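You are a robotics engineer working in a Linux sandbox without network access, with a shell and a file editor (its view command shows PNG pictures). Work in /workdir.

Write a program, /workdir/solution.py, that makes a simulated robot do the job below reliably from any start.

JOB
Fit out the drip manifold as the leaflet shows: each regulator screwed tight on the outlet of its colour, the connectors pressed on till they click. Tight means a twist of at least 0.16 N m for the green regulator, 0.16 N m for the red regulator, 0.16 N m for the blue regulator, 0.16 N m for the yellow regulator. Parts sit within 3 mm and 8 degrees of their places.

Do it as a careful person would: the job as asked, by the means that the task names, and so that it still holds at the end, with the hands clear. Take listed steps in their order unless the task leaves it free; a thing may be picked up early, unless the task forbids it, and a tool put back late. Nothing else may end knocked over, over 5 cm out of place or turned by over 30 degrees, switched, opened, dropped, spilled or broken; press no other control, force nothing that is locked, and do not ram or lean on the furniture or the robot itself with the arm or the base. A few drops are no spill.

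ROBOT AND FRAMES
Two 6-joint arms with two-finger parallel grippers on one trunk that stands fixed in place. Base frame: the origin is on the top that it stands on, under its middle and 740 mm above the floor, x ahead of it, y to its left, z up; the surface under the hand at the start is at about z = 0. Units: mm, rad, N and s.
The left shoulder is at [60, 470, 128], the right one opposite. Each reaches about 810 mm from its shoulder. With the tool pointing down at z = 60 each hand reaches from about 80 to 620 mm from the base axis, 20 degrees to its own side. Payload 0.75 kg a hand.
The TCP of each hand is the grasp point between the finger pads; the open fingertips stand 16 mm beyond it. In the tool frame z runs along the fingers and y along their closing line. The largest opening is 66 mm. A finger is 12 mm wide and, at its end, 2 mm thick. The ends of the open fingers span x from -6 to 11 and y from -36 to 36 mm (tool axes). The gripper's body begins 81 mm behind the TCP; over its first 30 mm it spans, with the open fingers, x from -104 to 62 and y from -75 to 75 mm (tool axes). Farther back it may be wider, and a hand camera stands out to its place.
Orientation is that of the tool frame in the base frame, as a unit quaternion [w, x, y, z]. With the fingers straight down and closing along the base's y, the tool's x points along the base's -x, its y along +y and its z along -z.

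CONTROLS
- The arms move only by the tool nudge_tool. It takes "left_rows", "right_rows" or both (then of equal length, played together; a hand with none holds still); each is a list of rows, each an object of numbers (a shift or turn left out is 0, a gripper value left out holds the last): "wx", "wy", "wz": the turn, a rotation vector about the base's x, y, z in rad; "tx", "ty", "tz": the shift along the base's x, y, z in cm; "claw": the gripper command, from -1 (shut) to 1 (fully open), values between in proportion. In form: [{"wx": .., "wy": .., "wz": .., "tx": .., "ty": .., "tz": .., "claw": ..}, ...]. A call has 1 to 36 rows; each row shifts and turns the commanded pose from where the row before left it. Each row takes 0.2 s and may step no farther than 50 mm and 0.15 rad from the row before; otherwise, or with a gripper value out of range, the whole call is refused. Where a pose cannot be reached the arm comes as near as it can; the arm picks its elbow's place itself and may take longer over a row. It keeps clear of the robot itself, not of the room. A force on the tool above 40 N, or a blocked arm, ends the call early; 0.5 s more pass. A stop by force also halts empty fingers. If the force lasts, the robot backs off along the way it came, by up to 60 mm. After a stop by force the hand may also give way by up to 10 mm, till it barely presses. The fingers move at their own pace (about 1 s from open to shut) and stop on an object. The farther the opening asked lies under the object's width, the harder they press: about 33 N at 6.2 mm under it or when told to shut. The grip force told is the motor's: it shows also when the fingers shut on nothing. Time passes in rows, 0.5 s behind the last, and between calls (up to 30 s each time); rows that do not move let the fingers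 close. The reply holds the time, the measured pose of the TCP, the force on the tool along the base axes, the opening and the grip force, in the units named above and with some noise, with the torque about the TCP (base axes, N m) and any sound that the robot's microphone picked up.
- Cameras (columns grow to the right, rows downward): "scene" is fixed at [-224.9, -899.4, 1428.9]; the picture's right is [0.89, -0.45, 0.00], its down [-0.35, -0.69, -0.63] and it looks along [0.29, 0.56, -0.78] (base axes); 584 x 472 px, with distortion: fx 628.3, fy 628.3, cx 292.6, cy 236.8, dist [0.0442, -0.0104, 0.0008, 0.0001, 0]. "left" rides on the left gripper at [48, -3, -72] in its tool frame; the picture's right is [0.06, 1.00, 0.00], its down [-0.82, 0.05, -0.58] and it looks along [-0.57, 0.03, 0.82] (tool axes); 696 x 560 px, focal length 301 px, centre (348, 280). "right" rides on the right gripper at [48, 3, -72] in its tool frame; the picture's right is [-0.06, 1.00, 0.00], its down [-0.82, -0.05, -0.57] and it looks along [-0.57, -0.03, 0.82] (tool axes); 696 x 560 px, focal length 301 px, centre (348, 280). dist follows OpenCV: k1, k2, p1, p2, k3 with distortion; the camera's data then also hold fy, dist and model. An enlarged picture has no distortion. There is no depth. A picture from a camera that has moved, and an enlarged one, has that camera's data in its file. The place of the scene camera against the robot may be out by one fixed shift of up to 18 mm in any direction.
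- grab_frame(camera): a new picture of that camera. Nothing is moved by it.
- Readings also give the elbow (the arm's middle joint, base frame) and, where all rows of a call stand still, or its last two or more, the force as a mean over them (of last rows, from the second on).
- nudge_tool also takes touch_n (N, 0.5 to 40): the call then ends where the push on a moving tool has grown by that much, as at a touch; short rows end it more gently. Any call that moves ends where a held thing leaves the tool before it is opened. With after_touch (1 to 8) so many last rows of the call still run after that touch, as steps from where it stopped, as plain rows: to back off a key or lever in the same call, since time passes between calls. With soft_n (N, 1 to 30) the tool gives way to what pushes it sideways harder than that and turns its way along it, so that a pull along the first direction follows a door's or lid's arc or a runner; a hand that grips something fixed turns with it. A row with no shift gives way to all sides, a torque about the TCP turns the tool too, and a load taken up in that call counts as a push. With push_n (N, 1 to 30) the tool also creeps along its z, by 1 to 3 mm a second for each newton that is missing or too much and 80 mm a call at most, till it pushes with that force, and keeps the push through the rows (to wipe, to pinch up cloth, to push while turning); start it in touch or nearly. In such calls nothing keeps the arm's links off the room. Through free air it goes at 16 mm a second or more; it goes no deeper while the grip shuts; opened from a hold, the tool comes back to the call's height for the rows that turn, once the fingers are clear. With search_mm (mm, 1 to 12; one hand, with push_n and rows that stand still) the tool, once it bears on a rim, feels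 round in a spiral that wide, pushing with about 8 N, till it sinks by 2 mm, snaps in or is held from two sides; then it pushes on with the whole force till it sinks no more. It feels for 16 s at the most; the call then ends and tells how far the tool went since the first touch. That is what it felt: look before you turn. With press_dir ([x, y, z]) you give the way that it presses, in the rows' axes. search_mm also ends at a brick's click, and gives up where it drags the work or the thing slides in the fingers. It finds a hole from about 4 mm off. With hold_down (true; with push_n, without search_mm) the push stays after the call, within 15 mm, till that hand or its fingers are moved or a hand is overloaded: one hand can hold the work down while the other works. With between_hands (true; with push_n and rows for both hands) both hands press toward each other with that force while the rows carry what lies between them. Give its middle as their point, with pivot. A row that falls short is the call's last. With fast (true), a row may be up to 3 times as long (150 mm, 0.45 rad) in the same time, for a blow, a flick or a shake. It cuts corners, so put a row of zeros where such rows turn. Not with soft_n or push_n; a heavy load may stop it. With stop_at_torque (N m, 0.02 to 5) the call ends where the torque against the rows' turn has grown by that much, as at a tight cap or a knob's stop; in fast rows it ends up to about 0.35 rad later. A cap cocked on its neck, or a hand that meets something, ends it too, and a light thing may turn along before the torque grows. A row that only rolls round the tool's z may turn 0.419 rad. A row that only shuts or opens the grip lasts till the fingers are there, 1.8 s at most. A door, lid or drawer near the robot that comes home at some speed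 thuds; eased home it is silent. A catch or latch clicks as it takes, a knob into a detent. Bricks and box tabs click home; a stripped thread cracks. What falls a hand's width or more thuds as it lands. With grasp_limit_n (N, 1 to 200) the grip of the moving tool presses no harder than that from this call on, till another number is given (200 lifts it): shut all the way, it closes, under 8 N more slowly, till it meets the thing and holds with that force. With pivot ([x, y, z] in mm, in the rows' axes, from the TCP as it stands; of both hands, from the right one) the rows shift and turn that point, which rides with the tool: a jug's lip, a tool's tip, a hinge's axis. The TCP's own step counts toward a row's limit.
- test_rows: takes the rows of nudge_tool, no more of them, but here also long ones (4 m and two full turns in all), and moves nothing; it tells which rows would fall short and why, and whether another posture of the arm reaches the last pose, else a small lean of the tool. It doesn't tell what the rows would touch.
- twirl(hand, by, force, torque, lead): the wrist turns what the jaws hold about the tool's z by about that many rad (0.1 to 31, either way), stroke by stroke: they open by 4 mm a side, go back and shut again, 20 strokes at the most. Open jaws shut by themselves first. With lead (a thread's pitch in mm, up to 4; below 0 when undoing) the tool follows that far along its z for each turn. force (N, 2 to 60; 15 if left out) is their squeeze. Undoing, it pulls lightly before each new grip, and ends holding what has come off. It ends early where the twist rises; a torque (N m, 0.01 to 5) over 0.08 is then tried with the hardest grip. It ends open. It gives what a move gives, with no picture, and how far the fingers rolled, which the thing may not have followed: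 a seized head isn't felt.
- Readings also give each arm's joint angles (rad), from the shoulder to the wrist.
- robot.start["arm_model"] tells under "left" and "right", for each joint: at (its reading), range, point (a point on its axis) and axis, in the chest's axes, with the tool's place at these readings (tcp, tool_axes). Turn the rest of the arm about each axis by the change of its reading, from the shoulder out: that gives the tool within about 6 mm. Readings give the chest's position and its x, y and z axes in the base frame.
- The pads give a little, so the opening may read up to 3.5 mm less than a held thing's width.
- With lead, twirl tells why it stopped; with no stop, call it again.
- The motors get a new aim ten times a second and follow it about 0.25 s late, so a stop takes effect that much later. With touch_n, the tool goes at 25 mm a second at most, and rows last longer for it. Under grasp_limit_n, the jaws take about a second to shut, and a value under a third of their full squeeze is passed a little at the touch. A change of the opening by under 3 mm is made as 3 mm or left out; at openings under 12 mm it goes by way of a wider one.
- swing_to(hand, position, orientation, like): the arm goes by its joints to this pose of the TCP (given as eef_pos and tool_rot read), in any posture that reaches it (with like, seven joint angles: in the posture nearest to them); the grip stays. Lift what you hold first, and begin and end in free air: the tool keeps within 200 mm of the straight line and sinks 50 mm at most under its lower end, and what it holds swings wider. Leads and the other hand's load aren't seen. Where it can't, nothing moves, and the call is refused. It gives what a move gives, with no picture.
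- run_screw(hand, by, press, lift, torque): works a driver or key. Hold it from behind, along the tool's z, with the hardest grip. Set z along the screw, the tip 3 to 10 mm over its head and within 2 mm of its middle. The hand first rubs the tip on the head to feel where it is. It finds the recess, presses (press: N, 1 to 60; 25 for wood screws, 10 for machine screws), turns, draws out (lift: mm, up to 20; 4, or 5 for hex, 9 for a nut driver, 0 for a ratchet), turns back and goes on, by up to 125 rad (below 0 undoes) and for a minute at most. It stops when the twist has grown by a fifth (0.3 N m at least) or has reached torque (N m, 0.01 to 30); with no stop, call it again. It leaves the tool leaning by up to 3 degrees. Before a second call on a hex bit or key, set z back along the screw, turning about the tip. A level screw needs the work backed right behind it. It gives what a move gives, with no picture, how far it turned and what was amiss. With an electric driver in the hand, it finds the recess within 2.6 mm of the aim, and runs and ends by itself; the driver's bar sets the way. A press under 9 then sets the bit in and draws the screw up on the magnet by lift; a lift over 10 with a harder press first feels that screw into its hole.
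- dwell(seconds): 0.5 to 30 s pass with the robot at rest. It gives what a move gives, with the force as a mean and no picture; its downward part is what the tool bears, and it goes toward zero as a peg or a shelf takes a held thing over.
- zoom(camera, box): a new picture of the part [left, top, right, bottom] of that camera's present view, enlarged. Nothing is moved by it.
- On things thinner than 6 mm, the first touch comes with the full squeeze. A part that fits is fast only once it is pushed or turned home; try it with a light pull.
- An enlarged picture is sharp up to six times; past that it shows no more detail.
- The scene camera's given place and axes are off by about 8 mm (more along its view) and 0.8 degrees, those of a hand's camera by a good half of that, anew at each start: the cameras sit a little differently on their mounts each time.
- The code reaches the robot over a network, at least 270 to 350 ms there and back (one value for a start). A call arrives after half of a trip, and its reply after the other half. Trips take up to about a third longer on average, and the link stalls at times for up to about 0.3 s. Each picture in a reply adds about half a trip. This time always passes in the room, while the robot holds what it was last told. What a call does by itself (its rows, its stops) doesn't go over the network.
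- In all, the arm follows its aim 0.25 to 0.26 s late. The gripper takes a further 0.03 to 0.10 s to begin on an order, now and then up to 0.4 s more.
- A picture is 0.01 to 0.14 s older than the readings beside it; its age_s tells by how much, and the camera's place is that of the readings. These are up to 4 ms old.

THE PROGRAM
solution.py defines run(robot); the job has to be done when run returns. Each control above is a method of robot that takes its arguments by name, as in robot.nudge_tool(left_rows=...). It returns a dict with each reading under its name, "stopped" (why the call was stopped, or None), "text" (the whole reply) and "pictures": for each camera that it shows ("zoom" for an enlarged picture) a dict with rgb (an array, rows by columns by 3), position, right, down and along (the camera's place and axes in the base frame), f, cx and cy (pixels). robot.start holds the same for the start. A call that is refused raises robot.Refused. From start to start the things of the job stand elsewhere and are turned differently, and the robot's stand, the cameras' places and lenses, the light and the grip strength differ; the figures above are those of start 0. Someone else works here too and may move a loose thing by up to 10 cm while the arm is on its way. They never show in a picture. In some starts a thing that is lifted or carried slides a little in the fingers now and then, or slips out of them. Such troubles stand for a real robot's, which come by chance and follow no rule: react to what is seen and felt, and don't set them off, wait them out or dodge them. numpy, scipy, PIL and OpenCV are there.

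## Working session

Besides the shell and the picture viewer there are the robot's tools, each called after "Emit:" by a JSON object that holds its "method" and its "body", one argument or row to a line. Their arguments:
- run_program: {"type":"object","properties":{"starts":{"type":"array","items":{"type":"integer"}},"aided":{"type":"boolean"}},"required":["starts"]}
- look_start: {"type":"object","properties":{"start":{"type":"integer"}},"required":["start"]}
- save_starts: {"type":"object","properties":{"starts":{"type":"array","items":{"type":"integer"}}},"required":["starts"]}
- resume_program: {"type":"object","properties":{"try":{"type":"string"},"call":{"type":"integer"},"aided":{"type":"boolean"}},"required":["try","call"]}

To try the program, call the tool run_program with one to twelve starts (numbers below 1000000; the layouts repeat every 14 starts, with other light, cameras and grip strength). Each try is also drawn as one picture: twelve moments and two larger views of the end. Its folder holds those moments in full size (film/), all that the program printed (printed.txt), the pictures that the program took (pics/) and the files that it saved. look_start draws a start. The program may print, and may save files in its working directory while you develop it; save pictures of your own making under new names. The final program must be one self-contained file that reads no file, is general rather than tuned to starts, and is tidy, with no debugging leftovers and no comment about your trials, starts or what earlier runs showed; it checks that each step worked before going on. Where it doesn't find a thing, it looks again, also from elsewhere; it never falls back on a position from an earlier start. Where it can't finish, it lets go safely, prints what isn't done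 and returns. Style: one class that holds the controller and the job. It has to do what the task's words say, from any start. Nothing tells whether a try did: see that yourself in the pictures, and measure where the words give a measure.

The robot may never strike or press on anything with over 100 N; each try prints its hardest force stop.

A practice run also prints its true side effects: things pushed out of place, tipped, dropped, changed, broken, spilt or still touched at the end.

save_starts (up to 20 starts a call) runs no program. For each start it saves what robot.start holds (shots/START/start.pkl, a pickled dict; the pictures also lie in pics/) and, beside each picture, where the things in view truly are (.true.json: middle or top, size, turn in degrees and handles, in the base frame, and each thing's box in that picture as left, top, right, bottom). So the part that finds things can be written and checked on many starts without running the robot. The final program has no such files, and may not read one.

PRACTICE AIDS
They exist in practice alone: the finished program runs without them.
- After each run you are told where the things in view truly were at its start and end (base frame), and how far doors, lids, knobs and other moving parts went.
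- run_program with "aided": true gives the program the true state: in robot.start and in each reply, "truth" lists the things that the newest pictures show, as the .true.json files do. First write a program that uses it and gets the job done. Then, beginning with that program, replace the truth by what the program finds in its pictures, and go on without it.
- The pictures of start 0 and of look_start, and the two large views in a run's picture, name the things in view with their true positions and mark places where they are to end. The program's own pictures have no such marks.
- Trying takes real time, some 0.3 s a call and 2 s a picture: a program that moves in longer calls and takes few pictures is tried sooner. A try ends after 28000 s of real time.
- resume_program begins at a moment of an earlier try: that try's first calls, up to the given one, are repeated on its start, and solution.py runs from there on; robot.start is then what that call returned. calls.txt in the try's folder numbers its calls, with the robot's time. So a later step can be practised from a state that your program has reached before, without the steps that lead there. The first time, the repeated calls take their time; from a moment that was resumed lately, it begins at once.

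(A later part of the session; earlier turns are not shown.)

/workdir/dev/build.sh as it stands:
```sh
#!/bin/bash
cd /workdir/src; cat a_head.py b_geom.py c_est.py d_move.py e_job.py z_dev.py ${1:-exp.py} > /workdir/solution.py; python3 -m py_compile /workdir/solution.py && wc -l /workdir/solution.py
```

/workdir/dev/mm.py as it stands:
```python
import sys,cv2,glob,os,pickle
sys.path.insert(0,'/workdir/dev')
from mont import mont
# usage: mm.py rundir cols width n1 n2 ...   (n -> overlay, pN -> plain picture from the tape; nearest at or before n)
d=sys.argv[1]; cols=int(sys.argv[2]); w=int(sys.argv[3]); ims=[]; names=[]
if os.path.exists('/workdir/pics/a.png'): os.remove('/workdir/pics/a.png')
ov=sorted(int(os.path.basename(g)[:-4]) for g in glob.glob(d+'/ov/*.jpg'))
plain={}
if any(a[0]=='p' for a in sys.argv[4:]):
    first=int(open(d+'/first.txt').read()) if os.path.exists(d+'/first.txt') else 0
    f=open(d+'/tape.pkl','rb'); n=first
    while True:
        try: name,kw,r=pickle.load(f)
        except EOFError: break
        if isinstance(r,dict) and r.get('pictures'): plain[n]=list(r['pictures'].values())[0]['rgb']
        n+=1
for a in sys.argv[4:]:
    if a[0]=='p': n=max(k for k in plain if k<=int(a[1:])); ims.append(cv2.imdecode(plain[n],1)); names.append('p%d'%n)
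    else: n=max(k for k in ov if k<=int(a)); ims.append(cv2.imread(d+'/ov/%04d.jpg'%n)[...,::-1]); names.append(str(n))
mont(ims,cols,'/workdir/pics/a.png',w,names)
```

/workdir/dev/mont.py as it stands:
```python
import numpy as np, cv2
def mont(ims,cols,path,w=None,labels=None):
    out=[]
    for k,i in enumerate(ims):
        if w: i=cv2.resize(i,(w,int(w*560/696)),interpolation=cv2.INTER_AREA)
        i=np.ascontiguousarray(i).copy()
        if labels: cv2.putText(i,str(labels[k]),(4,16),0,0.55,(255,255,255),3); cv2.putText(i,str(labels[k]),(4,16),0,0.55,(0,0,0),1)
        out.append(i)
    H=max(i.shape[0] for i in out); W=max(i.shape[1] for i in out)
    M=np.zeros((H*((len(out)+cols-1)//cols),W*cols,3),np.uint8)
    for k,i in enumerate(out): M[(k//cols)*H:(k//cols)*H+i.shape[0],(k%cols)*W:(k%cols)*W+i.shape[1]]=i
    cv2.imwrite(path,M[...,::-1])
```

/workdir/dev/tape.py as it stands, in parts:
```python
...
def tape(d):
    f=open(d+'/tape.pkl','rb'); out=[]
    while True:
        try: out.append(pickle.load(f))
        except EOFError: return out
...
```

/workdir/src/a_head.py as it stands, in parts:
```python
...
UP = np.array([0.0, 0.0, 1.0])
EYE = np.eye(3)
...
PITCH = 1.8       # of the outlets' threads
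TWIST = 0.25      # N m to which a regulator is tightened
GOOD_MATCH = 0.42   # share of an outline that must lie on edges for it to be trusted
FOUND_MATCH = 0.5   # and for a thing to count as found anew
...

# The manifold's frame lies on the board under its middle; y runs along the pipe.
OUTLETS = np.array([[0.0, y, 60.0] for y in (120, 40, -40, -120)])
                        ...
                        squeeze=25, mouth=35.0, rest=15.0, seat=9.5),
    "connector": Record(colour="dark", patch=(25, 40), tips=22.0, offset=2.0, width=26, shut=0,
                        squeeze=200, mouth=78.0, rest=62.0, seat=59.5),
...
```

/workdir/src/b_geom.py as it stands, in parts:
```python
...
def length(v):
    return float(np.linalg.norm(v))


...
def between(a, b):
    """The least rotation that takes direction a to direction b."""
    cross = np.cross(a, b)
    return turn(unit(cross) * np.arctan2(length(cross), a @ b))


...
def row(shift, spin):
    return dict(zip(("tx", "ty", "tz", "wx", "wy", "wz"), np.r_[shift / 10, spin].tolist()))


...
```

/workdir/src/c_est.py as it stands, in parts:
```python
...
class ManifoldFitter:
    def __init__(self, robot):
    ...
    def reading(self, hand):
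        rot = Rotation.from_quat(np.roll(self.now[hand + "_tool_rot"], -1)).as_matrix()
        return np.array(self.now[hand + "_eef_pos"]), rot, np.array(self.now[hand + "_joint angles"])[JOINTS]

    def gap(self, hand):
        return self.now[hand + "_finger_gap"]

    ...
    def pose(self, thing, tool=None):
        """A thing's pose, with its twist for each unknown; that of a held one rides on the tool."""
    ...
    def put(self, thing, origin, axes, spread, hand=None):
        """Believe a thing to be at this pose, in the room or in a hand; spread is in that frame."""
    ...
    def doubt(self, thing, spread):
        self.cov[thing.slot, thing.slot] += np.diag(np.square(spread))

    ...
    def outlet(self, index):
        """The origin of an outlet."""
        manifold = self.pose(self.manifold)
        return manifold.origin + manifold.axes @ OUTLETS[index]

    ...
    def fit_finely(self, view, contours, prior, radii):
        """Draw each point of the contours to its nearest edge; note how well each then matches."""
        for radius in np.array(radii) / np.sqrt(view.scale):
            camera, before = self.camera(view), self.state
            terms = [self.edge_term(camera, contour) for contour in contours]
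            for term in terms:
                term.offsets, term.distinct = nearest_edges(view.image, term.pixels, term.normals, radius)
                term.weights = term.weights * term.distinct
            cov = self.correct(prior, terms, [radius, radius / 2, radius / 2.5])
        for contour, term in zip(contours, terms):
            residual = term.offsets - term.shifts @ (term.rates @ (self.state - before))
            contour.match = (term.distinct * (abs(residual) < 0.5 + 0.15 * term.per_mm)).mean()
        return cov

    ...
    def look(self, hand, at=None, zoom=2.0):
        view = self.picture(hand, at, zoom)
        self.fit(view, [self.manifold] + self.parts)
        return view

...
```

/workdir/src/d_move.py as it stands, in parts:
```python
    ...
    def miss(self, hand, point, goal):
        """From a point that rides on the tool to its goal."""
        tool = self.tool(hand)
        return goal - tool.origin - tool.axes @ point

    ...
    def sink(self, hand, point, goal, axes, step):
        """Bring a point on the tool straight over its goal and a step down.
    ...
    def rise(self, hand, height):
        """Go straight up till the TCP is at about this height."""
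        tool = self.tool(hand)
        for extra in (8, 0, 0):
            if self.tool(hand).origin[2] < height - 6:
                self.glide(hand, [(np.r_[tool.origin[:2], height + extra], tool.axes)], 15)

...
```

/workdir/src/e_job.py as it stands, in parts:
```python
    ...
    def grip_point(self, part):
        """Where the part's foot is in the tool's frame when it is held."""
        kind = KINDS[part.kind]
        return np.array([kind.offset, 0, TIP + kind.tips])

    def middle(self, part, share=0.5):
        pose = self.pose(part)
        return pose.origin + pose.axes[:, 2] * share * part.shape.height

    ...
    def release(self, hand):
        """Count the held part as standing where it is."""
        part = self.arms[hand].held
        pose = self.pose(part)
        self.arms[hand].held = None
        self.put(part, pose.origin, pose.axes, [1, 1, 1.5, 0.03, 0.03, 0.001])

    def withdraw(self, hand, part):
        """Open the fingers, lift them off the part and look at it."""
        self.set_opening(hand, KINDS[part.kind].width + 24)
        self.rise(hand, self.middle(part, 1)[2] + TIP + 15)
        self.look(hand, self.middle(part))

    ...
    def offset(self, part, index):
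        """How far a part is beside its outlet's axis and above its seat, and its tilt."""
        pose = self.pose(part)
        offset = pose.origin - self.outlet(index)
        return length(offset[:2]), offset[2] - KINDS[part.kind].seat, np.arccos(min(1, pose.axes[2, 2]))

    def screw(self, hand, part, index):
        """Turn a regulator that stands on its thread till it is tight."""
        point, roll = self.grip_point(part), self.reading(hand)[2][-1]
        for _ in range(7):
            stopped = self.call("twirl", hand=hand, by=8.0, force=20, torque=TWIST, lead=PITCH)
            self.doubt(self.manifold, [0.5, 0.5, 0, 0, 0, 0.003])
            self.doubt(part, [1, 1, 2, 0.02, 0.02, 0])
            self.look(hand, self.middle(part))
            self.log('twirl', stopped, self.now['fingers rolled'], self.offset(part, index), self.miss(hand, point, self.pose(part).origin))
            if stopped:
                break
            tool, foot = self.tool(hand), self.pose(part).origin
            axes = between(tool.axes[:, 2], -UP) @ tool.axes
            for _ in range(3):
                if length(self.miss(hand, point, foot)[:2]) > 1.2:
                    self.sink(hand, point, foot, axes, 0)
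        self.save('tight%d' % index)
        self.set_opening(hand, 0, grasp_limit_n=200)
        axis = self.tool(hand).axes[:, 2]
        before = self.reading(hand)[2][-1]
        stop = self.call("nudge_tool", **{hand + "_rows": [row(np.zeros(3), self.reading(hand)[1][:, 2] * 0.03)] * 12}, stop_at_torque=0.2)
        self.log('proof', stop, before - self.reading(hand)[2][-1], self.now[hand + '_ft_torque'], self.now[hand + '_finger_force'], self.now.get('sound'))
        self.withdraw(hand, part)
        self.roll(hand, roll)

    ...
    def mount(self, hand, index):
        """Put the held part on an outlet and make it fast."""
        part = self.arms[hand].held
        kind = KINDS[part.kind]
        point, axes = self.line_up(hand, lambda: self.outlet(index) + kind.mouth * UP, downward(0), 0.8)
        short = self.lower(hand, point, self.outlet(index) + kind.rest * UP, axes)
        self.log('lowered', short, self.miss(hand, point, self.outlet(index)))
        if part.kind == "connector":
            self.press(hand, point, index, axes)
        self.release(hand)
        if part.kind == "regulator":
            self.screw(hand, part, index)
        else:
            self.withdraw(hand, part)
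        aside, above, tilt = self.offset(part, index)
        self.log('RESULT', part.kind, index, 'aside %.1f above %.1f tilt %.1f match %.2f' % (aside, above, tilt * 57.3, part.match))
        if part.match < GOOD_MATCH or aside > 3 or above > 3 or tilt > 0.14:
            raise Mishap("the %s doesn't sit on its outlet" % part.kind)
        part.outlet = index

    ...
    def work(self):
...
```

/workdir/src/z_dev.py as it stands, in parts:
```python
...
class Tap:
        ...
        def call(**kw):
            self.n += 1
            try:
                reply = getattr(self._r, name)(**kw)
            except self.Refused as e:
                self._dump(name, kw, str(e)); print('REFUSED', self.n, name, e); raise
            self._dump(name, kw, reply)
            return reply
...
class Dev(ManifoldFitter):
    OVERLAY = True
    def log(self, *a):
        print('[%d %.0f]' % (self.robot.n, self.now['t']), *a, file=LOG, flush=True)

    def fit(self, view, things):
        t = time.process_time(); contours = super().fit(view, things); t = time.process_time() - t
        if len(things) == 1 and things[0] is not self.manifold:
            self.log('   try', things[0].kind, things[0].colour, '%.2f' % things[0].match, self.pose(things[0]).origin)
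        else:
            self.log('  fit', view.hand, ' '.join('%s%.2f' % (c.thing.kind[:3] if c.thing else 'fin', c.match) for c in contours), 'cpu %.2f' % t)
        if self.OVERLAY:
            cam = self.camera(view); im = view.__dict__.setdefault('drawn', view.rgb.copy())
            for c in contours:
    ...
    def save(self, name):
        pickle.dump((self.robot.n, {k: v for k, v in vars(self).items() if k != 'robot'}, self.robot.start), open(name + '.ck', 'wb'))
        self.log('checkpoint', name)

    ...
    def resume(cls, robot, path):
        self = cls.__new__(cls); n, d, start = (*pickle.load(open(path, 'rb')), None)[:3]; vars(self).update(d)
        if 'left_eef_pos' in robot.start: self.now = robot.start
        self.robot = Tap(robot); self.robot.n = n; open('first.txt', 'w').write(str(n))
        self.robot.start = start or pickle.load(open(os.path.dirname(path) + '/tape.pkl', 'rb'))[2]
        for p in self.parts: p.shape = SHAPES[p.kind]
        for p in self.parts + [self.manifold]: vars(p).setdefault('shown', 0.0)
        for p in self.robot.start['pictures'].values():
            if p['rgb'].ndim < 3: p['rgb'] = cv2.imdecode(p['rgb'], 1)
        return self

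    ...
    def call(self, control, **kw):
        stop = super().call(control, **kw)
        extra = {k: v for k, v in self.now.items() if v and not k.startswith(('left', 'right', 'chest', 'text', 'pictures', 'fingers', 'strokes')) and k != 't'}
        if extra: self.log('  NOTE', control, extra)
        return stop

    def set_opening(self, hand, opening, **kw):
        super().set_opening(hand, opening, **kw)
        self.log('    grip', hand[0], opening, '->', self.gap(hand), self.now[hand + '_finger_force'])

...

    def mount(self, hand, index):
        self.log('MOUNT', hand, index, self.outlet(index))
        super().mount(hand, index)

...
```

```bash
cd /workdir; cut -c1-210 runs/010_start0/log.txt | head -130
```

```text
[184 364]     grip l 0 -> 35.3 32.8
[185 366]   NOTE nudge_tool {'stopped': 'stopped in row 3 (left hand): the torque grew by the amount asked; the commanded pose is now the measured one', 'stopped in row 3 (left hand)': 'the torque grew by the a
[185 366] proof stopped in row 3 (left hand): the torque grew by the amount asked; the commanded pose is now the measured one 0.0050000000000001155 [-0.15, 0.09, 0.0] 32.3
[186 367]     grip l 58 -> 58.3 0.2
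[187 369]     glide l [ 0.    0.   70.57] -> [-0.44  0.52 10.46] [-1.14 -0.58 -0.19] F [1.0, -1.7, -2.1] 
[188 369]   fit left reg0.77 man0.90 man0.86 man0.93 man1.00 fin0.98 cpu 0.11
[188 369] (0.9808924220278612, np.float64(0.08578688670759504), np.float64(0.016631782325458946))
[189 374] checkpoint connector1_189
[189 374] PICK right connector dark [ 308.39 -277.79    9.01]
[190 377]     glide l [-47.84 315.21  31.25] -> [-4.06  0.41 -2.2 ] [ 0.39 -0.03 -0.24] F [2.5, -0.8, 0.4] 
[191 378]     glide r [  83.71   98.3  -120.58] -> [3.49 3.22 3.41] [ 0.46 -0.61  0.09] F [-3.4, -0.6, 0.2] 
[192 378]   fit right col0.91 col0.91 con0.91 con0.90 con0.81 con0.89 fin1.00 cpu 0.20
[193 381]     glide r [  3.91   3.67 -18.97] -> [-4.27 -1.55 -4.79] [-0.34  0.84 -0.07] F [0.1, 0.2, 2.5] 
[194 381]   fit right con0.62 con0.63 fin1.00 cpu 0.09
[195 383]     glide r [-4.28 -1.91 -6.07] -> [ 0.85 -0.2   0.55] [-0.04 -0.04  0.04] F [0.6, 0.3, 2.3] 
[196 384]     glide r [ 0.85 -0.2  -3.41] -> [ 0.51 -0.55 -0.01] [-0.03 -0.03  0.07] F [1.2, -0.6, 0.7] 
[197 386]     glide r [  0.51  -0.55 -12.  ] -> [ 0.09 -0.95 -0.66] [-0.1   0.    0.05] F [0.6, -0.6, 0.9] 
[198 387]     glide r [  0.09  -0.95 -12.  ] -> [-0.05 -0.64 -0.29] [-0.06  0.03  0.04] F [-0.3, 1.1, 1.6] 
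[199 389]     glide r [-0.05 -0.64 -8.17] -> [0.15 0.63 1.45] [ 0.11 -0.03 -0.47] F [0.2, -0.1, 1.1] 
[200 390]     glide r [ 0.15  0.63 -2.82] -> [ 0.18  0.81 -0.62] [-0.   -0.14 -0.23] F [0.0, 0.7, 2.2] 
[201 391]     glide r [ 0.18  0.81 -4.99] -> [-0.75  0.27 -0.56] [-0.    0.29  0.5 ] F [1.1, 0.3, 1.4] 
[202 392]     glide r [-0.75  0.27 -1.91] -> [-0.79  0.1   0.3 ] [-0.1   0.2   0.18] F [1.3, 0.0, 2.0] 
[203 394]     grip r 0 -> 25.6 33.0
[203 394]   picked [ 1.54 -0.   36.08] [ 0.18 -0.14]
[203 394] SET DOWN right [140.   0.   0.]
[204 396]     glide r [ 0.    0.   98.48] -> [2.12 0.35 9.25] [ 0.52 -1.   -0.2 ] F [-0.5, 0.0, -2.7] 
[205 399]     glide r [-166.14  278.34    1.25] -> [-1.72  0.11 -2.45] [ 0.2   0.93 -0.13] F [-0.2, -5.2, -1.3] 
[206 401]     glide r [ -1.72   0.11 -71.95] -> [-0.41 -1.69 -5.24] [-0.23  0.55  0.18] F [-1.2, 0.4, 2.0] 
[207 401]   fit right con0.61 cpu 0.10
[207 401]   hold [ 2.19 -0.05 35.29] [0.22 0.11] gap 25.6 0.61
[208 403]     glide r [  0.07  -1.68 -24.58] -> [ 1.42  0.75 -0.59] [-0.03  0.17 -0.29] F [-0.3, 1.1, 2.3] 
[209 403]   fit right con0.53 cpu 0.08
[209 403]   hold [ 2.25 -0.01 35.22] [0.27 0.07] gap 25.6 0.53
[210 405]     glide r [ 1.51  0.74 -4.47] -> [0.23 1.24 1.59] [ 0.17 -0.21  0.22] F [0.0, -1.8, 0.8] 
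[211 406]     glide r [ 0.23  1.24 -3.99] -> [-0.02 -0.74 -1.05] [-0.18 -0.19  0.12] F [-0.9, -0.2, 1.8] 
[212 407]     glide r [-0.02 -0.74 -3.99] -> [-0.34 -0.63 -1.65] [-0.18 -0.17 -0.09] F [-0.5, -1.1, 7.2] 
[213 409]     grip r 50 -> 50.4 0.1
[214 411]     glide r [ 0.   0.  60.7] -> [ 0.13  3.54 17.03] [ 1.7  -0.12  0.09] F [0.6, 2.3, -3.2] 
[215 412]     glide r [0.13 3.54 9.03] -> [-0.55  0.96 -0.85] [ 0.43 -0.01  0.06] F [-0.3, 1.4, -1.0] 
[216 412]   fit right con0.58 fin0.98 cpu 0.07
[216 412] checkpoint connector1_216
[216 412] PICK left connector dark [140.24   2.36   0.05]
[217 414]     glide r [ 0.    0.   35.14] -> [-0.53 -2.75  1.42] [-0.24  0.18 -0.03] F [0.3, 0.2, -2.2] 
[218 416]     glide r [  85.87 -381.96   97.92] -> [ -3.28  -4.05 -18.07] [-2.35 -0.11  0.02] F [1.8, 0.6, 0.4] 
[219 419]     glide l [ -88.39 -378.04 -105.96] -> [ 0.06 -2.94  4.89] [-0.64  0.28  0.09] F [-1.6, 4.5, -0.6] 
[220 420]     glide l [ 0.06 -2.94 -5.95] -> [ 0.34  1.56 -3.17] [-0.07  0.03  0.11] F [-0.1, 2.6, 1.3] 
[221 420]   fit left reg0.83 con0.60 man0.81 man0.88 fin0.93 cpu 0.26
[222 423]     glide l [  0.85   1.21 -23.94] -> [ 0.77  1.82 -2.33] [ 0.43  0.1  -0.13] F [-0.2, 0.4, 1.7] 
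[223 423]   fit left con0.53 fin0.96 cpu 0.10
[224 425]     glide l [ 0.81  1.62 -5.16] -> [1.08 0.12 0.99] [ 0.3   0.08 -0.19] F [-1.1, -0.5, 1.5] 
[225 426]     glide l [  1.08   0.12 -12.  ] -> [-1.2  -0.27 -2.1 ] [0.16 0.05 0.01] F [0.5, -0.3, 2.3] 
[226 428]     glide l [ -1.2   -0.27 -12.  ] -> [-1.24 -0.07  0.51] [-0.41 -0.2   0.07] F [0.1, 0.6, 1.8] 
[227 430]     glide l [ -1.24  -0.07 -10.43] -> [-0.32  0.57 -0.53] [-0.05 -0.01  0.17] F [0.1, -0.5, 2.4] 
[228 431]     glide l [-0.32  0.57 -3.61] -> [-0.32  0.19  0.26] [ 0.08 -0.02 -0.24] F [0.0, -0.2, 2.0] 
[229 432]     glide l [-0.32  0.19 -5.  ] -> [ 0.43 -1.    0.02] [ 0.2  -0.05 -0.2 ] F [-0.5, 0.5, 1.8] 
[230 433]     glide l [ 0.43 -1.   -1.64] -> [ 0.15 -1.86  2.59] [-0.36  0.07 -0.07] F [-1.1, 3.5, -0.4] 
[231 434]     grip l 0 -> 28.8 33.4
[231 434]   picked [ 1.79  0.   34.48] [-0.07  0.5 ]
[231 434] MOUNT left 1 [278.96  66.84  69.  ]
[232 438]     glide l [  0.     0.   177.03] -> [-0.1   3.7  11.56] [-1.21 -0.18  0.17] F [0.7, -0.2, -2.3] 
[233 440]     glide l [138.55  66.06  11.55] -> [-0.97 -1.01 -2.63] [ 0.03 -0.62 -0.47] F [1.0, -0.8, -2.3] 
[234 440]   fit left reg0.53 con0.65 man0.90 man0.61 man0.91 cpu 0.18
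[234 440]   hold [ 1.95 -0.07 34.02] [-0.12  0.26] gap 28.8 0.65
[235 442]     glide l [ -0.99  -0.54 -21.95] -> [1.6  2.02 0.84] [ 0.27 -0.17  0.26] F [3.7, -6.5, 1.1] 
[236 442]   fit left reg0.57 con0.64 man0.93 man0.73 man0.94 cpu 0.17
[236 442]   hold [ 1.97 -0.08 34.  ] [-0.11  0.26] gap 28.8 0.64
[237 444]     glide l [ 1.5   1.72 -3.76] -> [1.72 1.04 0.03] [ 0.14 -0.12  0.33] F [3.9, -6.1, 1.9] 
[238 446]     glide l [ 1.72  1.04 -2.25] -> [-0.68  0.33 -1.66] [ 0.16  0.11 -0.12] F [3.2, -5.6, 1.9] 
[239 447]     glide l [-0.68  0.33 -2.02] -> [ 0.03 -0.66  1.28] [ 0.04 -0.01 -0.08] F [4.3, -5.3, 1.4] 
[240 448]     glide l [ 0.03 -0.66 -5.  ] -> [-0.05 -0.85 -0.96] [ 0.04 -0.01 -0.15] F [2.5, -4.9, 0.9] 
[241 449]     glide l [-0.05 -0.85 -5.  ] -> [ 0.07 -0.72 -3.14] [ 0.15  0.34 -0.  ] F [-0.6, 1.4, -0.5] 
[242 451]     glide l [ 0.07 -0.72 -5.01] -> [ 0.06 -0.51 -2.53] [0.16 0.33 0.02] F [2.8, -3.4, 2.7] 
[243 452]     glide l [ 0.06 -0.51 -5.01] -> [ 0.05 -0.43 -3.08] [0.28 0.21 0.04] F [-0.7, 1.5, 2.9] 
[244 453]     glide l [ 0.05 -0.43 -5.01] -> [-0.05 -0.33 -4.61] [0.39 0.22 0.05] F [-0.1, 0.3, 8.8] 
[244 453] lowered 8.027284659351963 [ -0.17  -0.1  -70.03]
[245 456] press 12 None [ -0.16  -0.26 -64.83] [-1.2, 0.9, 13.7] {'stopped': None, 't': 455.8} 
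[246 458] press 20 None [ -0.31   0.71 -63.01] [-2.1, 4.6, 20.5] {'stopped': None, 't': 458.3} 
[247 461]   NOTE nudge_tool {'heard': 'snap'}
[247 461] press 28 None [ -1.35   0.79 -51.7 ] [-2.9, 8.5, 25.2] {'stopped': None, 't': 460.8, 'heard': 'snap'} 
heard: snap
[248 462]     grip l 50 -> 50.0 0.2
[249 464]     glide l [ 0.    0.   81.05] -> [0.73 0.39 6.05] [-0.6  -0.42 -0.14] F [-1.9, 3.5, -2.3] 
[250 464]   fit left reg0.56 con0.58 man0.93 man0.88 man0.93 fin1.00 cpu 0.17
[250 464] RESULT connector 1 aside 0.4 above -2.2 tilt 1.2 match 0.58
[250 464] checkpoint strainer2_250
[250 464] PICK left strainer white [223.42 270.34   8.99]
[251 466]     glide l [ 0.    0.   19.12] -> [-0.04  0.29 -2.02] [ 0.24 -0.03 -0.01] F [-2.5, 5.7, -2.3] 
[252 468]     glide l [-53.96 204.06 -10.02] -> [-0.2   2.26 -0.51] [ 0.02 -0.39 -0.18] F [2.1, -2.4, 1.2] 
[253 471]     glide l [  -0.2     2.26 -132.53] -> [ 0.06 -1.59 -6.51] [0.82 0.14 0.18] F [-0.3, -0.8, 1.5] 
[254 471]   fit left str0.66 str0.75 str0.57 reg0.63 man1.00 fin0.96 cpu 0.17
[255 473]     glide l [  0.55  -1.69 -26.86] -> [-0.39 -0.02  0.51] [-0.03  0.15  0.23] F [0.6, -0.1, 2.6] 
[256 473]   fit left str0.76 fin0.96 cpu 0.10
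[257 475]     glide l [-0.56  0.01 -3.91] -> [ 0.2  -0.43 -0.42] [-0.26 -0.03 -0.19] F [0.7, 0.1, 2.1] 
[258 477]     glide l [ 0.2  -0.43 -6.58] -> [0.06 0.18 0.34] [0.14 0.1  0.  ] F [0.7, -0.1, 1.6] 
[259 478]     glide l [ 0.06  0.18 -3.82] -> [ 0.33  0.05 -0.31] [ 0.18  0.19 -0.07] F [0.1, -0.1, 2.0] 
[260 479]     glide l [ 0.33  0.05 -5.01] -> [0.3  0.09 0.09] [-0.18 -0.01 -0.03] F [-0.1, -0.4, 0.9] 
[261 480]     glide l [ 0.3   0.09 -2.43] -> [-0.04  0.34  0.57] [-0.15  0.08 -0.  ] F [0.5, -0.6, 2.3] 
[262 483]     grip l 0 -> 15.1 8.8
[262 483]   picked [ 2.12  0.   35.82] [0.31 0.14]
[262 483] MOUNT left 2 [281.36 -13.2   69.  ]
[263 487]     glide l [  0.     0.   204.21] -> [-2.19  0.82  5.47] [-0.85 -0.57  0.04] F [-0.4, 0.5, -1.9] 
[264 490]     glide l [  55.57 -282.9    -2.53] -> [  3.82 -18.18   0.18] [-0.17  0.96  1.48] F [-1.2, 4.4, -1.5] 
[265 492]     glide l [  3.82 -18.18 -83.52] -> [-1.17 -0.74  9.01] [-0.99 -0.19  0.3 ] F [3.4, -8.0, 1.8] 
[266 492]   fit left str0.71 reg0.37 man0.90 man0.93 man0.90 cpu 0.13
[266 492]   hold [ 3.19 -0.03 37.6 ] [-0.21  0.11] gap 15.1 0.71
[267 494]     glide l [-0.23 -0.63 -7.72] -> [0.19 1.6  4.77] [-0.46 -0.42 -0.45] F [4.8, -8.7, 0.8] 
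[268 494]   fit left str0.64 reg0.34 man0.90 man0.89 man0.94 cpu 0.13
[268 494]   hold [ 3.2  -0.02 37.68] [-0.28  0.05] gap 15.1 0.64
[269 496]     glide l [ 0.46  1.43 -2.41] -> [ 0.88 -0.37  0.26] [-0.08 -0.05  0.23] F [4.3, -8.4, 1.3] 
[270 497]     glide l [ 0.88 -0.37 -1.36] -> [-0.03 -0.41 -0.7 ] [0.15 0.17 0.14] F [4.3, -9.2, 1.3] 
[271 498]     glide l [-0.03 -0.41 -5.01] -> [ 0.48 -0.08 -2.78] [ 0.39  0.18 -0.06] F [0.0, -1.6, -1.4] 
[272 500]     glide l [ 0.48 -0.08 -5.01] -> [ 0.49 -0.39 -3.02] [ 0.27  0.07 -0.04] F [-0.4, 0.7, -1.0] 
[273 501]     glide l [ 0.49 -0.39 -5.  ] -> [ 0.25 -0.   -4.2 ] [ 0.4   0.17 -0.14] F [-2.0, 4.6, -1.5] 
[274 502]     glide l [ 0.25 -0.   -5.01] -> [ 0.27  0.11 -4.  ] [ 0.39  0.18 -0.13] F [-2.5, 5.0, -0.9] 
[275 504]     glide l [ 0.27  0.11 -5.01] -> [-0.07  0.38 -1.82] [ 0.39  0.18 -0.11] F [-0.1, -0.2, 1.9] 
[276 505]     glide l [-0.07  0.38 -5.01] -> [-0.07 -0.33 -0.53] [-0.08  0.06  0.49] F [-0.7, 1.7, 1.1] 
[277 506]     glide l [-0.07 -0.33 -5.  ] -> [-0.34 -0.04 -1.31] [-0.08  0.06  0.29] F [-0.6, -0.3, 0.9] 
[278 508]     glide l [-0.34 -0.04 -5.  ] -> [-0.02 -0.23  1.81] [-0.19 -0.05 -0.1 ] F [1.1, -2.4, 1.9] 
[278 508] lowered -0.4673283280902396 [ 0.01 -0.35 -2.03]
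[279 509]     grip l 40 -> 40.0 0.0
[280 511]     glide l [ 0.    0.   33.71] -> [ 0.82 -0.74  5.73] [-0.23 -0.1  -0.3 ] F [-2.5, 5.0, -1.4] 
[281 511]   fit left str0.91 reg0.36 man0.92 man0.85 man0.95 fin1.00 cpu 0.12
[281 511] RESULT strainer 2 aside 0.5 above 0.7 tilt 1.6 match 0.91
[281 511] checkpoint collar2_281
[281 511] PICK right collar red [ 236.95 -214.66    9.  ]
[282 514]     glide l [ 0.    0.   92.81] -> [-0.99  1.93 25.38] [-0.24 -0.05  0.18] F [-0.3, 0.3, 0.9] 
[283 515]     glide l [-0.99  1.93 17.38] -> [-0.99  1.93 17.18] [-0.23 -0.05  0.17] F [-0.8, 0.0, -0.1] 
[284 516]     glide l [-0.99  1.93 17.18] -> [-0.26  0.08 13.76] [-0.34 -0.18  0.22] F [0.0, 2.2, -0.9] 
[285 519]     glide l [-54.29 392.32  13.76] -> [-0.79  0.73 -9.24] [ 0.94  0.35 -0.15] F [2.1, -0.6, 1.2] 
[286 521]     glide r [   6.28  165.85 -123.1 ] -> [2.95 4.75 1.59] [ 0.23 -0.67  0.36] F [-1.5, -2.6, -0.4] 
```

```bash
cd /workdir; cut -c1-210 runs/010_start0/log.txt | tail -n +131; python3 dev/mm.py runs/010_start0 3 520 194 209 223 234 236 250 268 300 314
```

```text
[287 523]     glide r [  2.95   4.75 -44.51] -> [-2.12 -3.9  -4.17] [-0.43  0.71 -0.47] F [0.4, 0.5, 1.4] 
[288 523]   fit right str0.60 col0.86 reg0.90 con0.81 con0.67 man0.73 man0.82 man0.88 fin0.98 cpu 0.25
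[289 525]     glide r [ -1.84  -3.33 -24.69] -> [ 0.86 -0.97  0.63] [-0.2   0.15 -0.21] F [0.5, 0.6, 2.5] 
[290 525]   fit right col0.90 con0.31 fin1.00 cpu 0.08
[291 527]     glide r [ 0.7  -1.5  -3.94] -> [ 0.51 -0.15 -0.01] [ 0.11 -0.15 -0.03] F [0.2, -0.2, 0.7] 
[292 528]     glide r [ 0.51 -0.15 -6.11] -> [ 0.43 -0.56 -0.62] [ 0.07 -0.02  0.02] F [0.0, 1.5, 1.8] 
[293 530]     glide r [ 0.43 -0.56 -3.92] -> [-0.27  0.14  0.31] [ 0.08 -0.01  0.21] F [1.0, 0.5, 2.1] 
[294 531]     glide r [-0.27  0.14 -5.  ] -> [0.18 0.81 0.37] [ 0.01 -0.03  0.19] F [0.2, 0.9, 1.3] 
[295 532]     glide r [ 0.18  0.81 -1.71] -> [-0.05  0.39  0.49] [ 0.02  0.   -0.31] F [0.3, 0.8, 1.7] 
[296 534]     grip r 22 -> 21.6 2.0
[296 534]   picked [ 2.45 -0.   17.17] [0.06 0.14]
[296 534] MOUNT right 2 [281.44 -12.99  69.  ]
[297 538]     glide r [  0.     0.   173.29] -> [-1.52 -0.03  9.71] [ 0.9  -0.76  0.17] F [-0.4, 0.3, -2.3] 
[298 540]     glide r [ 44.22 200.02   1.71] -> [ 0.58  0.37 -3.55] [ 1.35  1.03 -0.47] F [-2.6, -5.9, -3.0] 
[299 542]     glide r [  0.58   0.37 -45.34] -> [-0.1  -0.97 10.26] [ 0.98 -0.4   0.21] F [3.2, 7.1, 0.7] 
[300 542]   fit right str0.69 col0.89 reg0.39 man0.89 man0.86 man0.91 cpu 0.16
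[300 542]   hold [ 2.35 -0.04 17.14] [0.78 0.13] gap 21.6 0.89
[301 544]     glide r [ 0.02 -1.5  -8.95] -> [ 1.38 -0.1   0.61] [0.16 0.19 0.  ] F [4.4, 7.4, -0.1] 
[302 544]   fit right str0.59 col0.90 reg0.40 man0.88 man0.87 man0.95 cpu 0.16
[302 544]   hold [ 2.37 -0.04 17.11] [0.79 0.14] gap 21.6 0.90
[303 546]     glide r [ 1.48 -0.01 -3.94] -> [ 0.07 -0.21 -3.12] [-0.26 -0.05  0.03] F [1.0, 3.2, 0.0] 
[304 548]     glide r [ 0.07 -0.21 -3.61] -> [-0.47  0.54 -0.08] [-0.25 -0.05  0.06] F [3.2, 5.8, 0.9] 
[305 549]     glide r [-0.47  0.54 -5.  ] -> [-0.87  0.14 -3.57] [-0.37  0.07  0.08] F [2.5, 4.3, 1.8] 
[306 550]     glide r [-0.87  0.14 -5.  ] -> [-0.35  0.36 -3.17] [-0.26  0.29 -0.03] F [-1.3, -3.0, 0.5] 
[307 551]     glide r [-0.35  0.36 -5.01] -> [-0.52  0.17 -3.59] [-0.25  0.51  0.1 ] F [0.1, 1.1, 1.5] 
[308 553]     glide r [-0.52  0.17 -5.02] -> [ 0.87 -0.4  -0.98] [-0.36 -0.06  0.14] F [0.5, 1.3, 1.9] 
[309 554]     glide r [ 0.87 -0.4  -5.  ] -> [ 0.87 -0.52 -2.31] [-0.14 -0.04 -0.3 ] F [-2.0, -1.9, 4.3] 
[310 555]     glide r [ 0.87 -0.52 -5.  ] -> [ 0.13 -0.53 -0.57] [-0.03 -0.12 -0.74] F [-2.7, -2.8, 4.7] 
[311 556]     glide r [ 0.13 -0.53 -1.95] -> [-0.38 -0.94 -0.34] [-0.26  0.11 -0.71] F [1.6, 2.0, 10.8] 
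[311 556] lowered -0.1618868052399769 [ -0.41  -0.98 -22.54]
[312 558]     grip r 49 -> 49.3 0.0
[313 559]     glide r [ 0.    0.   34.42] -> [0.14 1.46 9.52] [ 1.27 -0.41  1.21] F [-3.0, -3.6, -1.2] 
[314 559]   fit right str0.81 col0.89 reg0.41 man0.89 man0.93 man0.94 fin1.00 cpu 0.16
[314 559] RESULT collar 2 aside 1.3 above 0.1 tilt 0.2 match 0.89
```

View /workdir/pics/a.png

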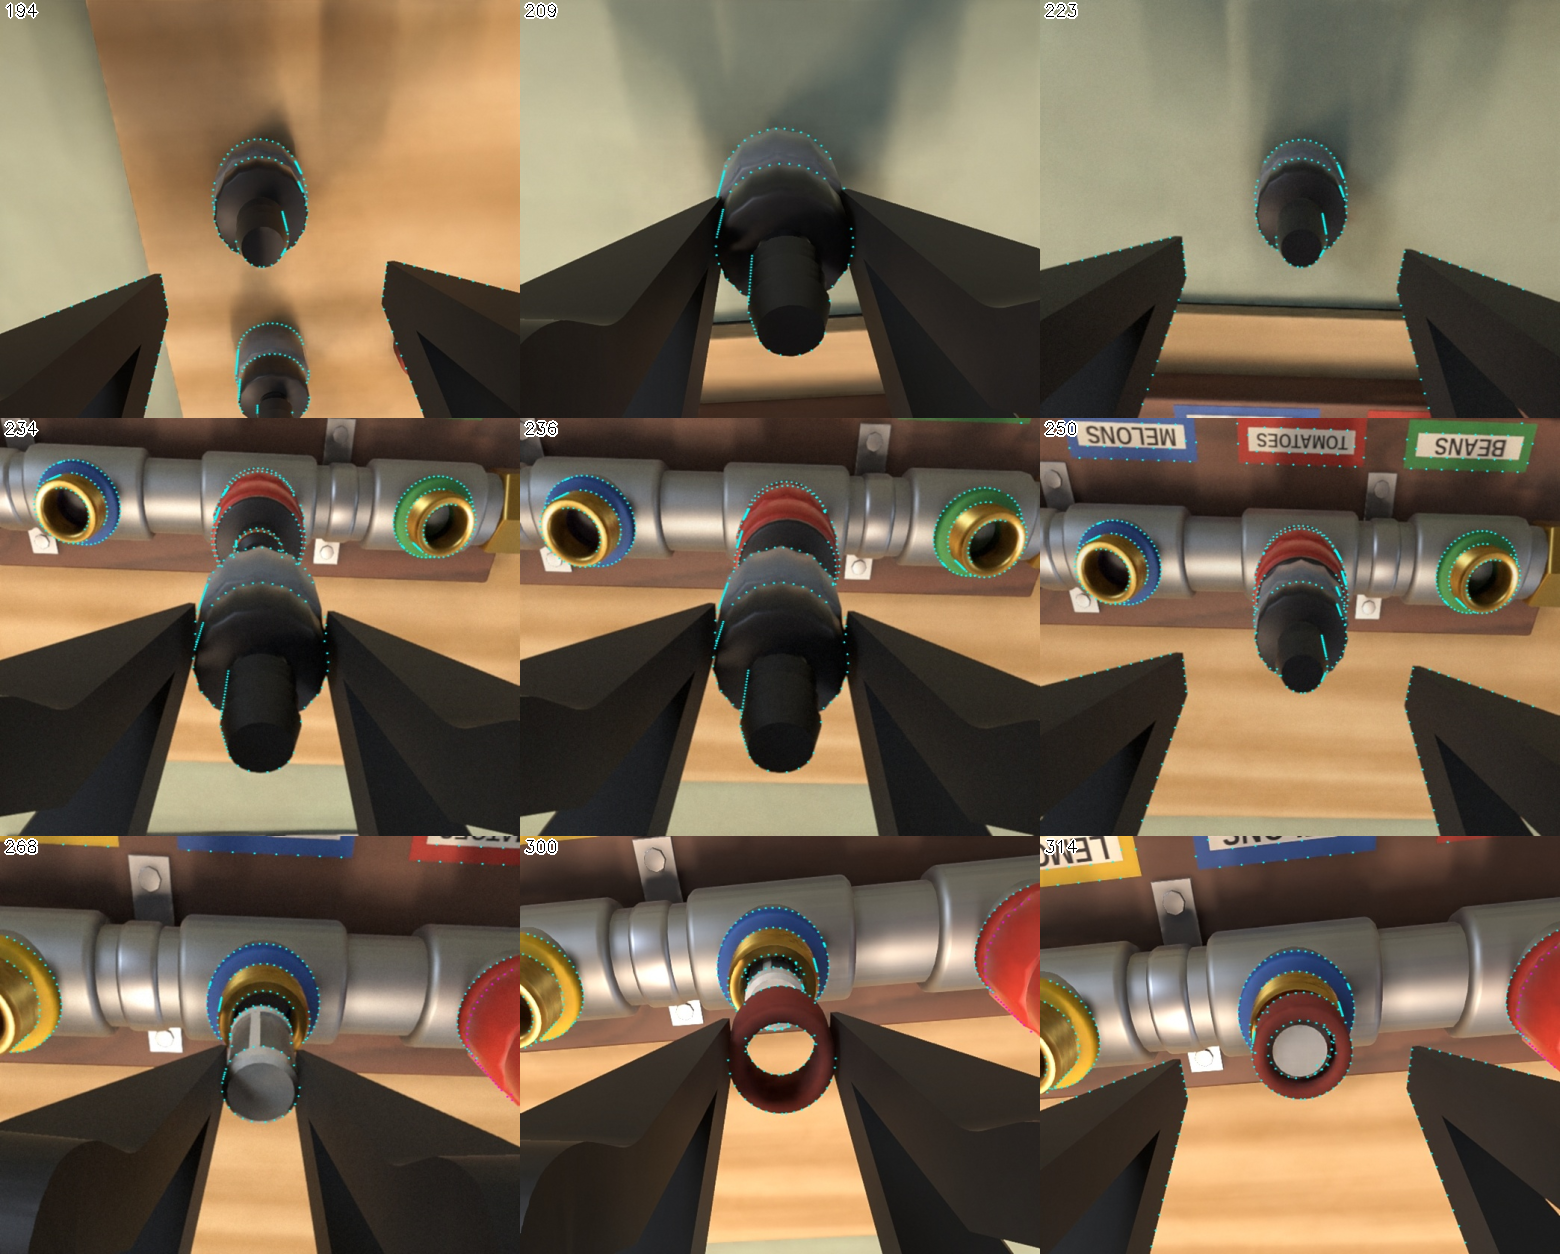

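```bash
cd /workdir; cat > dev/sub.py <<'E'
def sub(name, old, new):
    path='/workdir/src/'+name; s=open(path).read(); assert s.count(old)==1,(path,old,s.count(old)); open(path,'w').write(s.replace(old,new))
def swap(name, start, end, new):
    path='/workdir/src/'+name; s=open(path).read(); assert s.count(start)==1,(start,s.count(start)); i=s.index(start); j=s.index(end,i+1) if end else len(s); open(path,'w').write(s[:i]+new+s[j:])
E
PYTHONPATH=dev python3 - <<'E'
from sub import *
sub('a_head.py','tips=22.0, offset=2.0, width=26','tips=23.5, offset=2.0, width=26')
sub('a_head.py','# The manifold\'s frame lies','RIBBED = ("regulator", "connector")     # their outlines aren\'t quite round\n\n# The manifold\'s frame lies')
sub('c_est.py','''            contour.match = (term.distinct * (abs(residual) < 0.5 + 0.15 * term.per_mm)).mean()
''','''            rough = 0.27 if contour.thing and contour.thing.kind in RIBBED else 0.15
            contour.match = (term.distinct * (abs(residual) < 0.5 + rough * term.per_mm)).mean()
''')
sub('d_move.py','for extra in (8, 0, 0):','for extra in (10, 3):')
swap('e_job.py','    def screw(','    def mount(','''    def is_tight(self, hand):
        """Grip hard and try to turn on: what is tight resists with more than the twist asked for."""
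        self.set_opening(hand, 0, grasp_limit_n=200)
        rows = [row(np.zeros(3), 0.03 * self.reading(hand)[1][:, 2])] * 12
        before = self.reading(hand)[2][-1]
        stopped = self.call("nudge_tool", **{hand + "_rows": rows}, stop_at_torque=PROOF_TWIST)
        self.log('proof', before - self.reading(hand)[2][-1], self.now[hand + '_ft_torque'], self.now[hand + '_finger_force'])
        return "torque" in (stopped or "")

    def screw(self, hand, part, index):
        """Turn a regulator that stands on its thread till it is tight."""
        point, roll, tight = self.grip_point(part), self.reading(hand)[2][-1], False
        for _ in range(7):
            stopped = self.call("twirl", hand=hand, by=8.0, force=20, torque=TWIST, lead=PITCH)
            self.doubt(self.manifold, [0.5, 0.5, 0, 0, 0, 0.003])
            self.doubt(part, [1, 1, 2, 0.02, 0.02, 0])
            self.look(hand, self.middle(part))
            self.log('twirl', stopped, self.now['fingers rolled'], np.array(self.offset(part, index)), self.miss(hand, point, self.pose(part).origin),
                     self.tool(hand).axes[:2, 2] * 57.3, self.gap(hand), self.reading(hand)[2][-1])
            tool, foot = self.tool(hand), self.pose(part).origin
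            axes = between(tool.axes[:, 2], -UP) @ tool.axes
            for _ in range(3):
                if length(self.miss(hand, point, foot)[:2]) > 1.2:
                    self.sink(hand, point, foot, axes, 0)
            tight = bool(stopped) and self.is_tight(hand)
            if tight:
                break
        self.withdraw(hand, part)
        self.roll(hand, roll)
        return tight

    def press(self, hand):
        """Push the held connector home; tells whether it clicked."""
        for force in (26, 30, 30):
            self.call("nudge_tool", **{hand + "_rows": [row(np.zeros(3), np.zeros(3))] * 8}, push_n=force)
            self.log('press', force, self.pose(self.arms[hand].held).origin[2] - 69, self.now[hand + '_contact_force'], self.gap(hand))
            if self.now.get("heard"):
                return True
        return False

''')
sub('e_job.py','''        if part.kind == "connector":
            self.press(hand, point, index, axes)
        self.release(hand)
        if part.kind == "regulator":
            self.screw(hand, part, index)
        else:
            self.withdraw(hand, part)
''','''        fast = part.kind != "connector" or self.press(hand)
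        self.release(hand)
        if part.kind == "regulator":
            fast = self.screw(hand, part, index)
        else:
            if part.kind == "connector":
                self.put(part, self.outlet(index) + kind.seat * UP, EYE, [1, 1, 2, 0.02, 0.02, 0.001])
            self.withdraw(hand, part)
        self.log('fast', fast)
''')
sub('a_head.py','GOOD_MATCH = 0.42','PROOF_TWIST = 0.2   # N m that it then has to resist\nGOOD_MATCH = 0.42')
sub('z_dev.py',"if k != 'robot'}, self.robot.start), open","if k not in ('robot', 'now')}), open")
sub('z_dev.py',"self.robot.start = start or pickle.load(open(os.path.dirname(path) + '/tape.pkl', 'rb'))[2]","self.robot.start = pickle.load(open(os.path.dirname(path) + '/start.pk', 'rb')); pickle.dump(self.robot.start, open('start.pk', 'wb'))")
sub('z_dev.py',"if k not in ('robot', 'now')}), open","if k != 'robot'}), open")
sub('z_dev.py',"    OVERLAY = True\n","    OVERLAY = True\n    def __init__(self, robot):\n        pickle.dump(robot.start, open('start.pk', 'wb')); super().__init__(Tap(robot))\n\n")
E
cat > src/full.py <<'E'


def run(robot):
    f = Dev(robot)
    try:
        f.work()
    finally:
        print('fitted', sum(p.outlet is not None for p in f.parts))
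E
dev/build.sh full.py; free -m
```

```text
1368 /workdir/solution.py
               total        used        free      shared  buff/cache   available
Mem:            3984         314        3643          13         245        3670
Swap:              0           0           0
```

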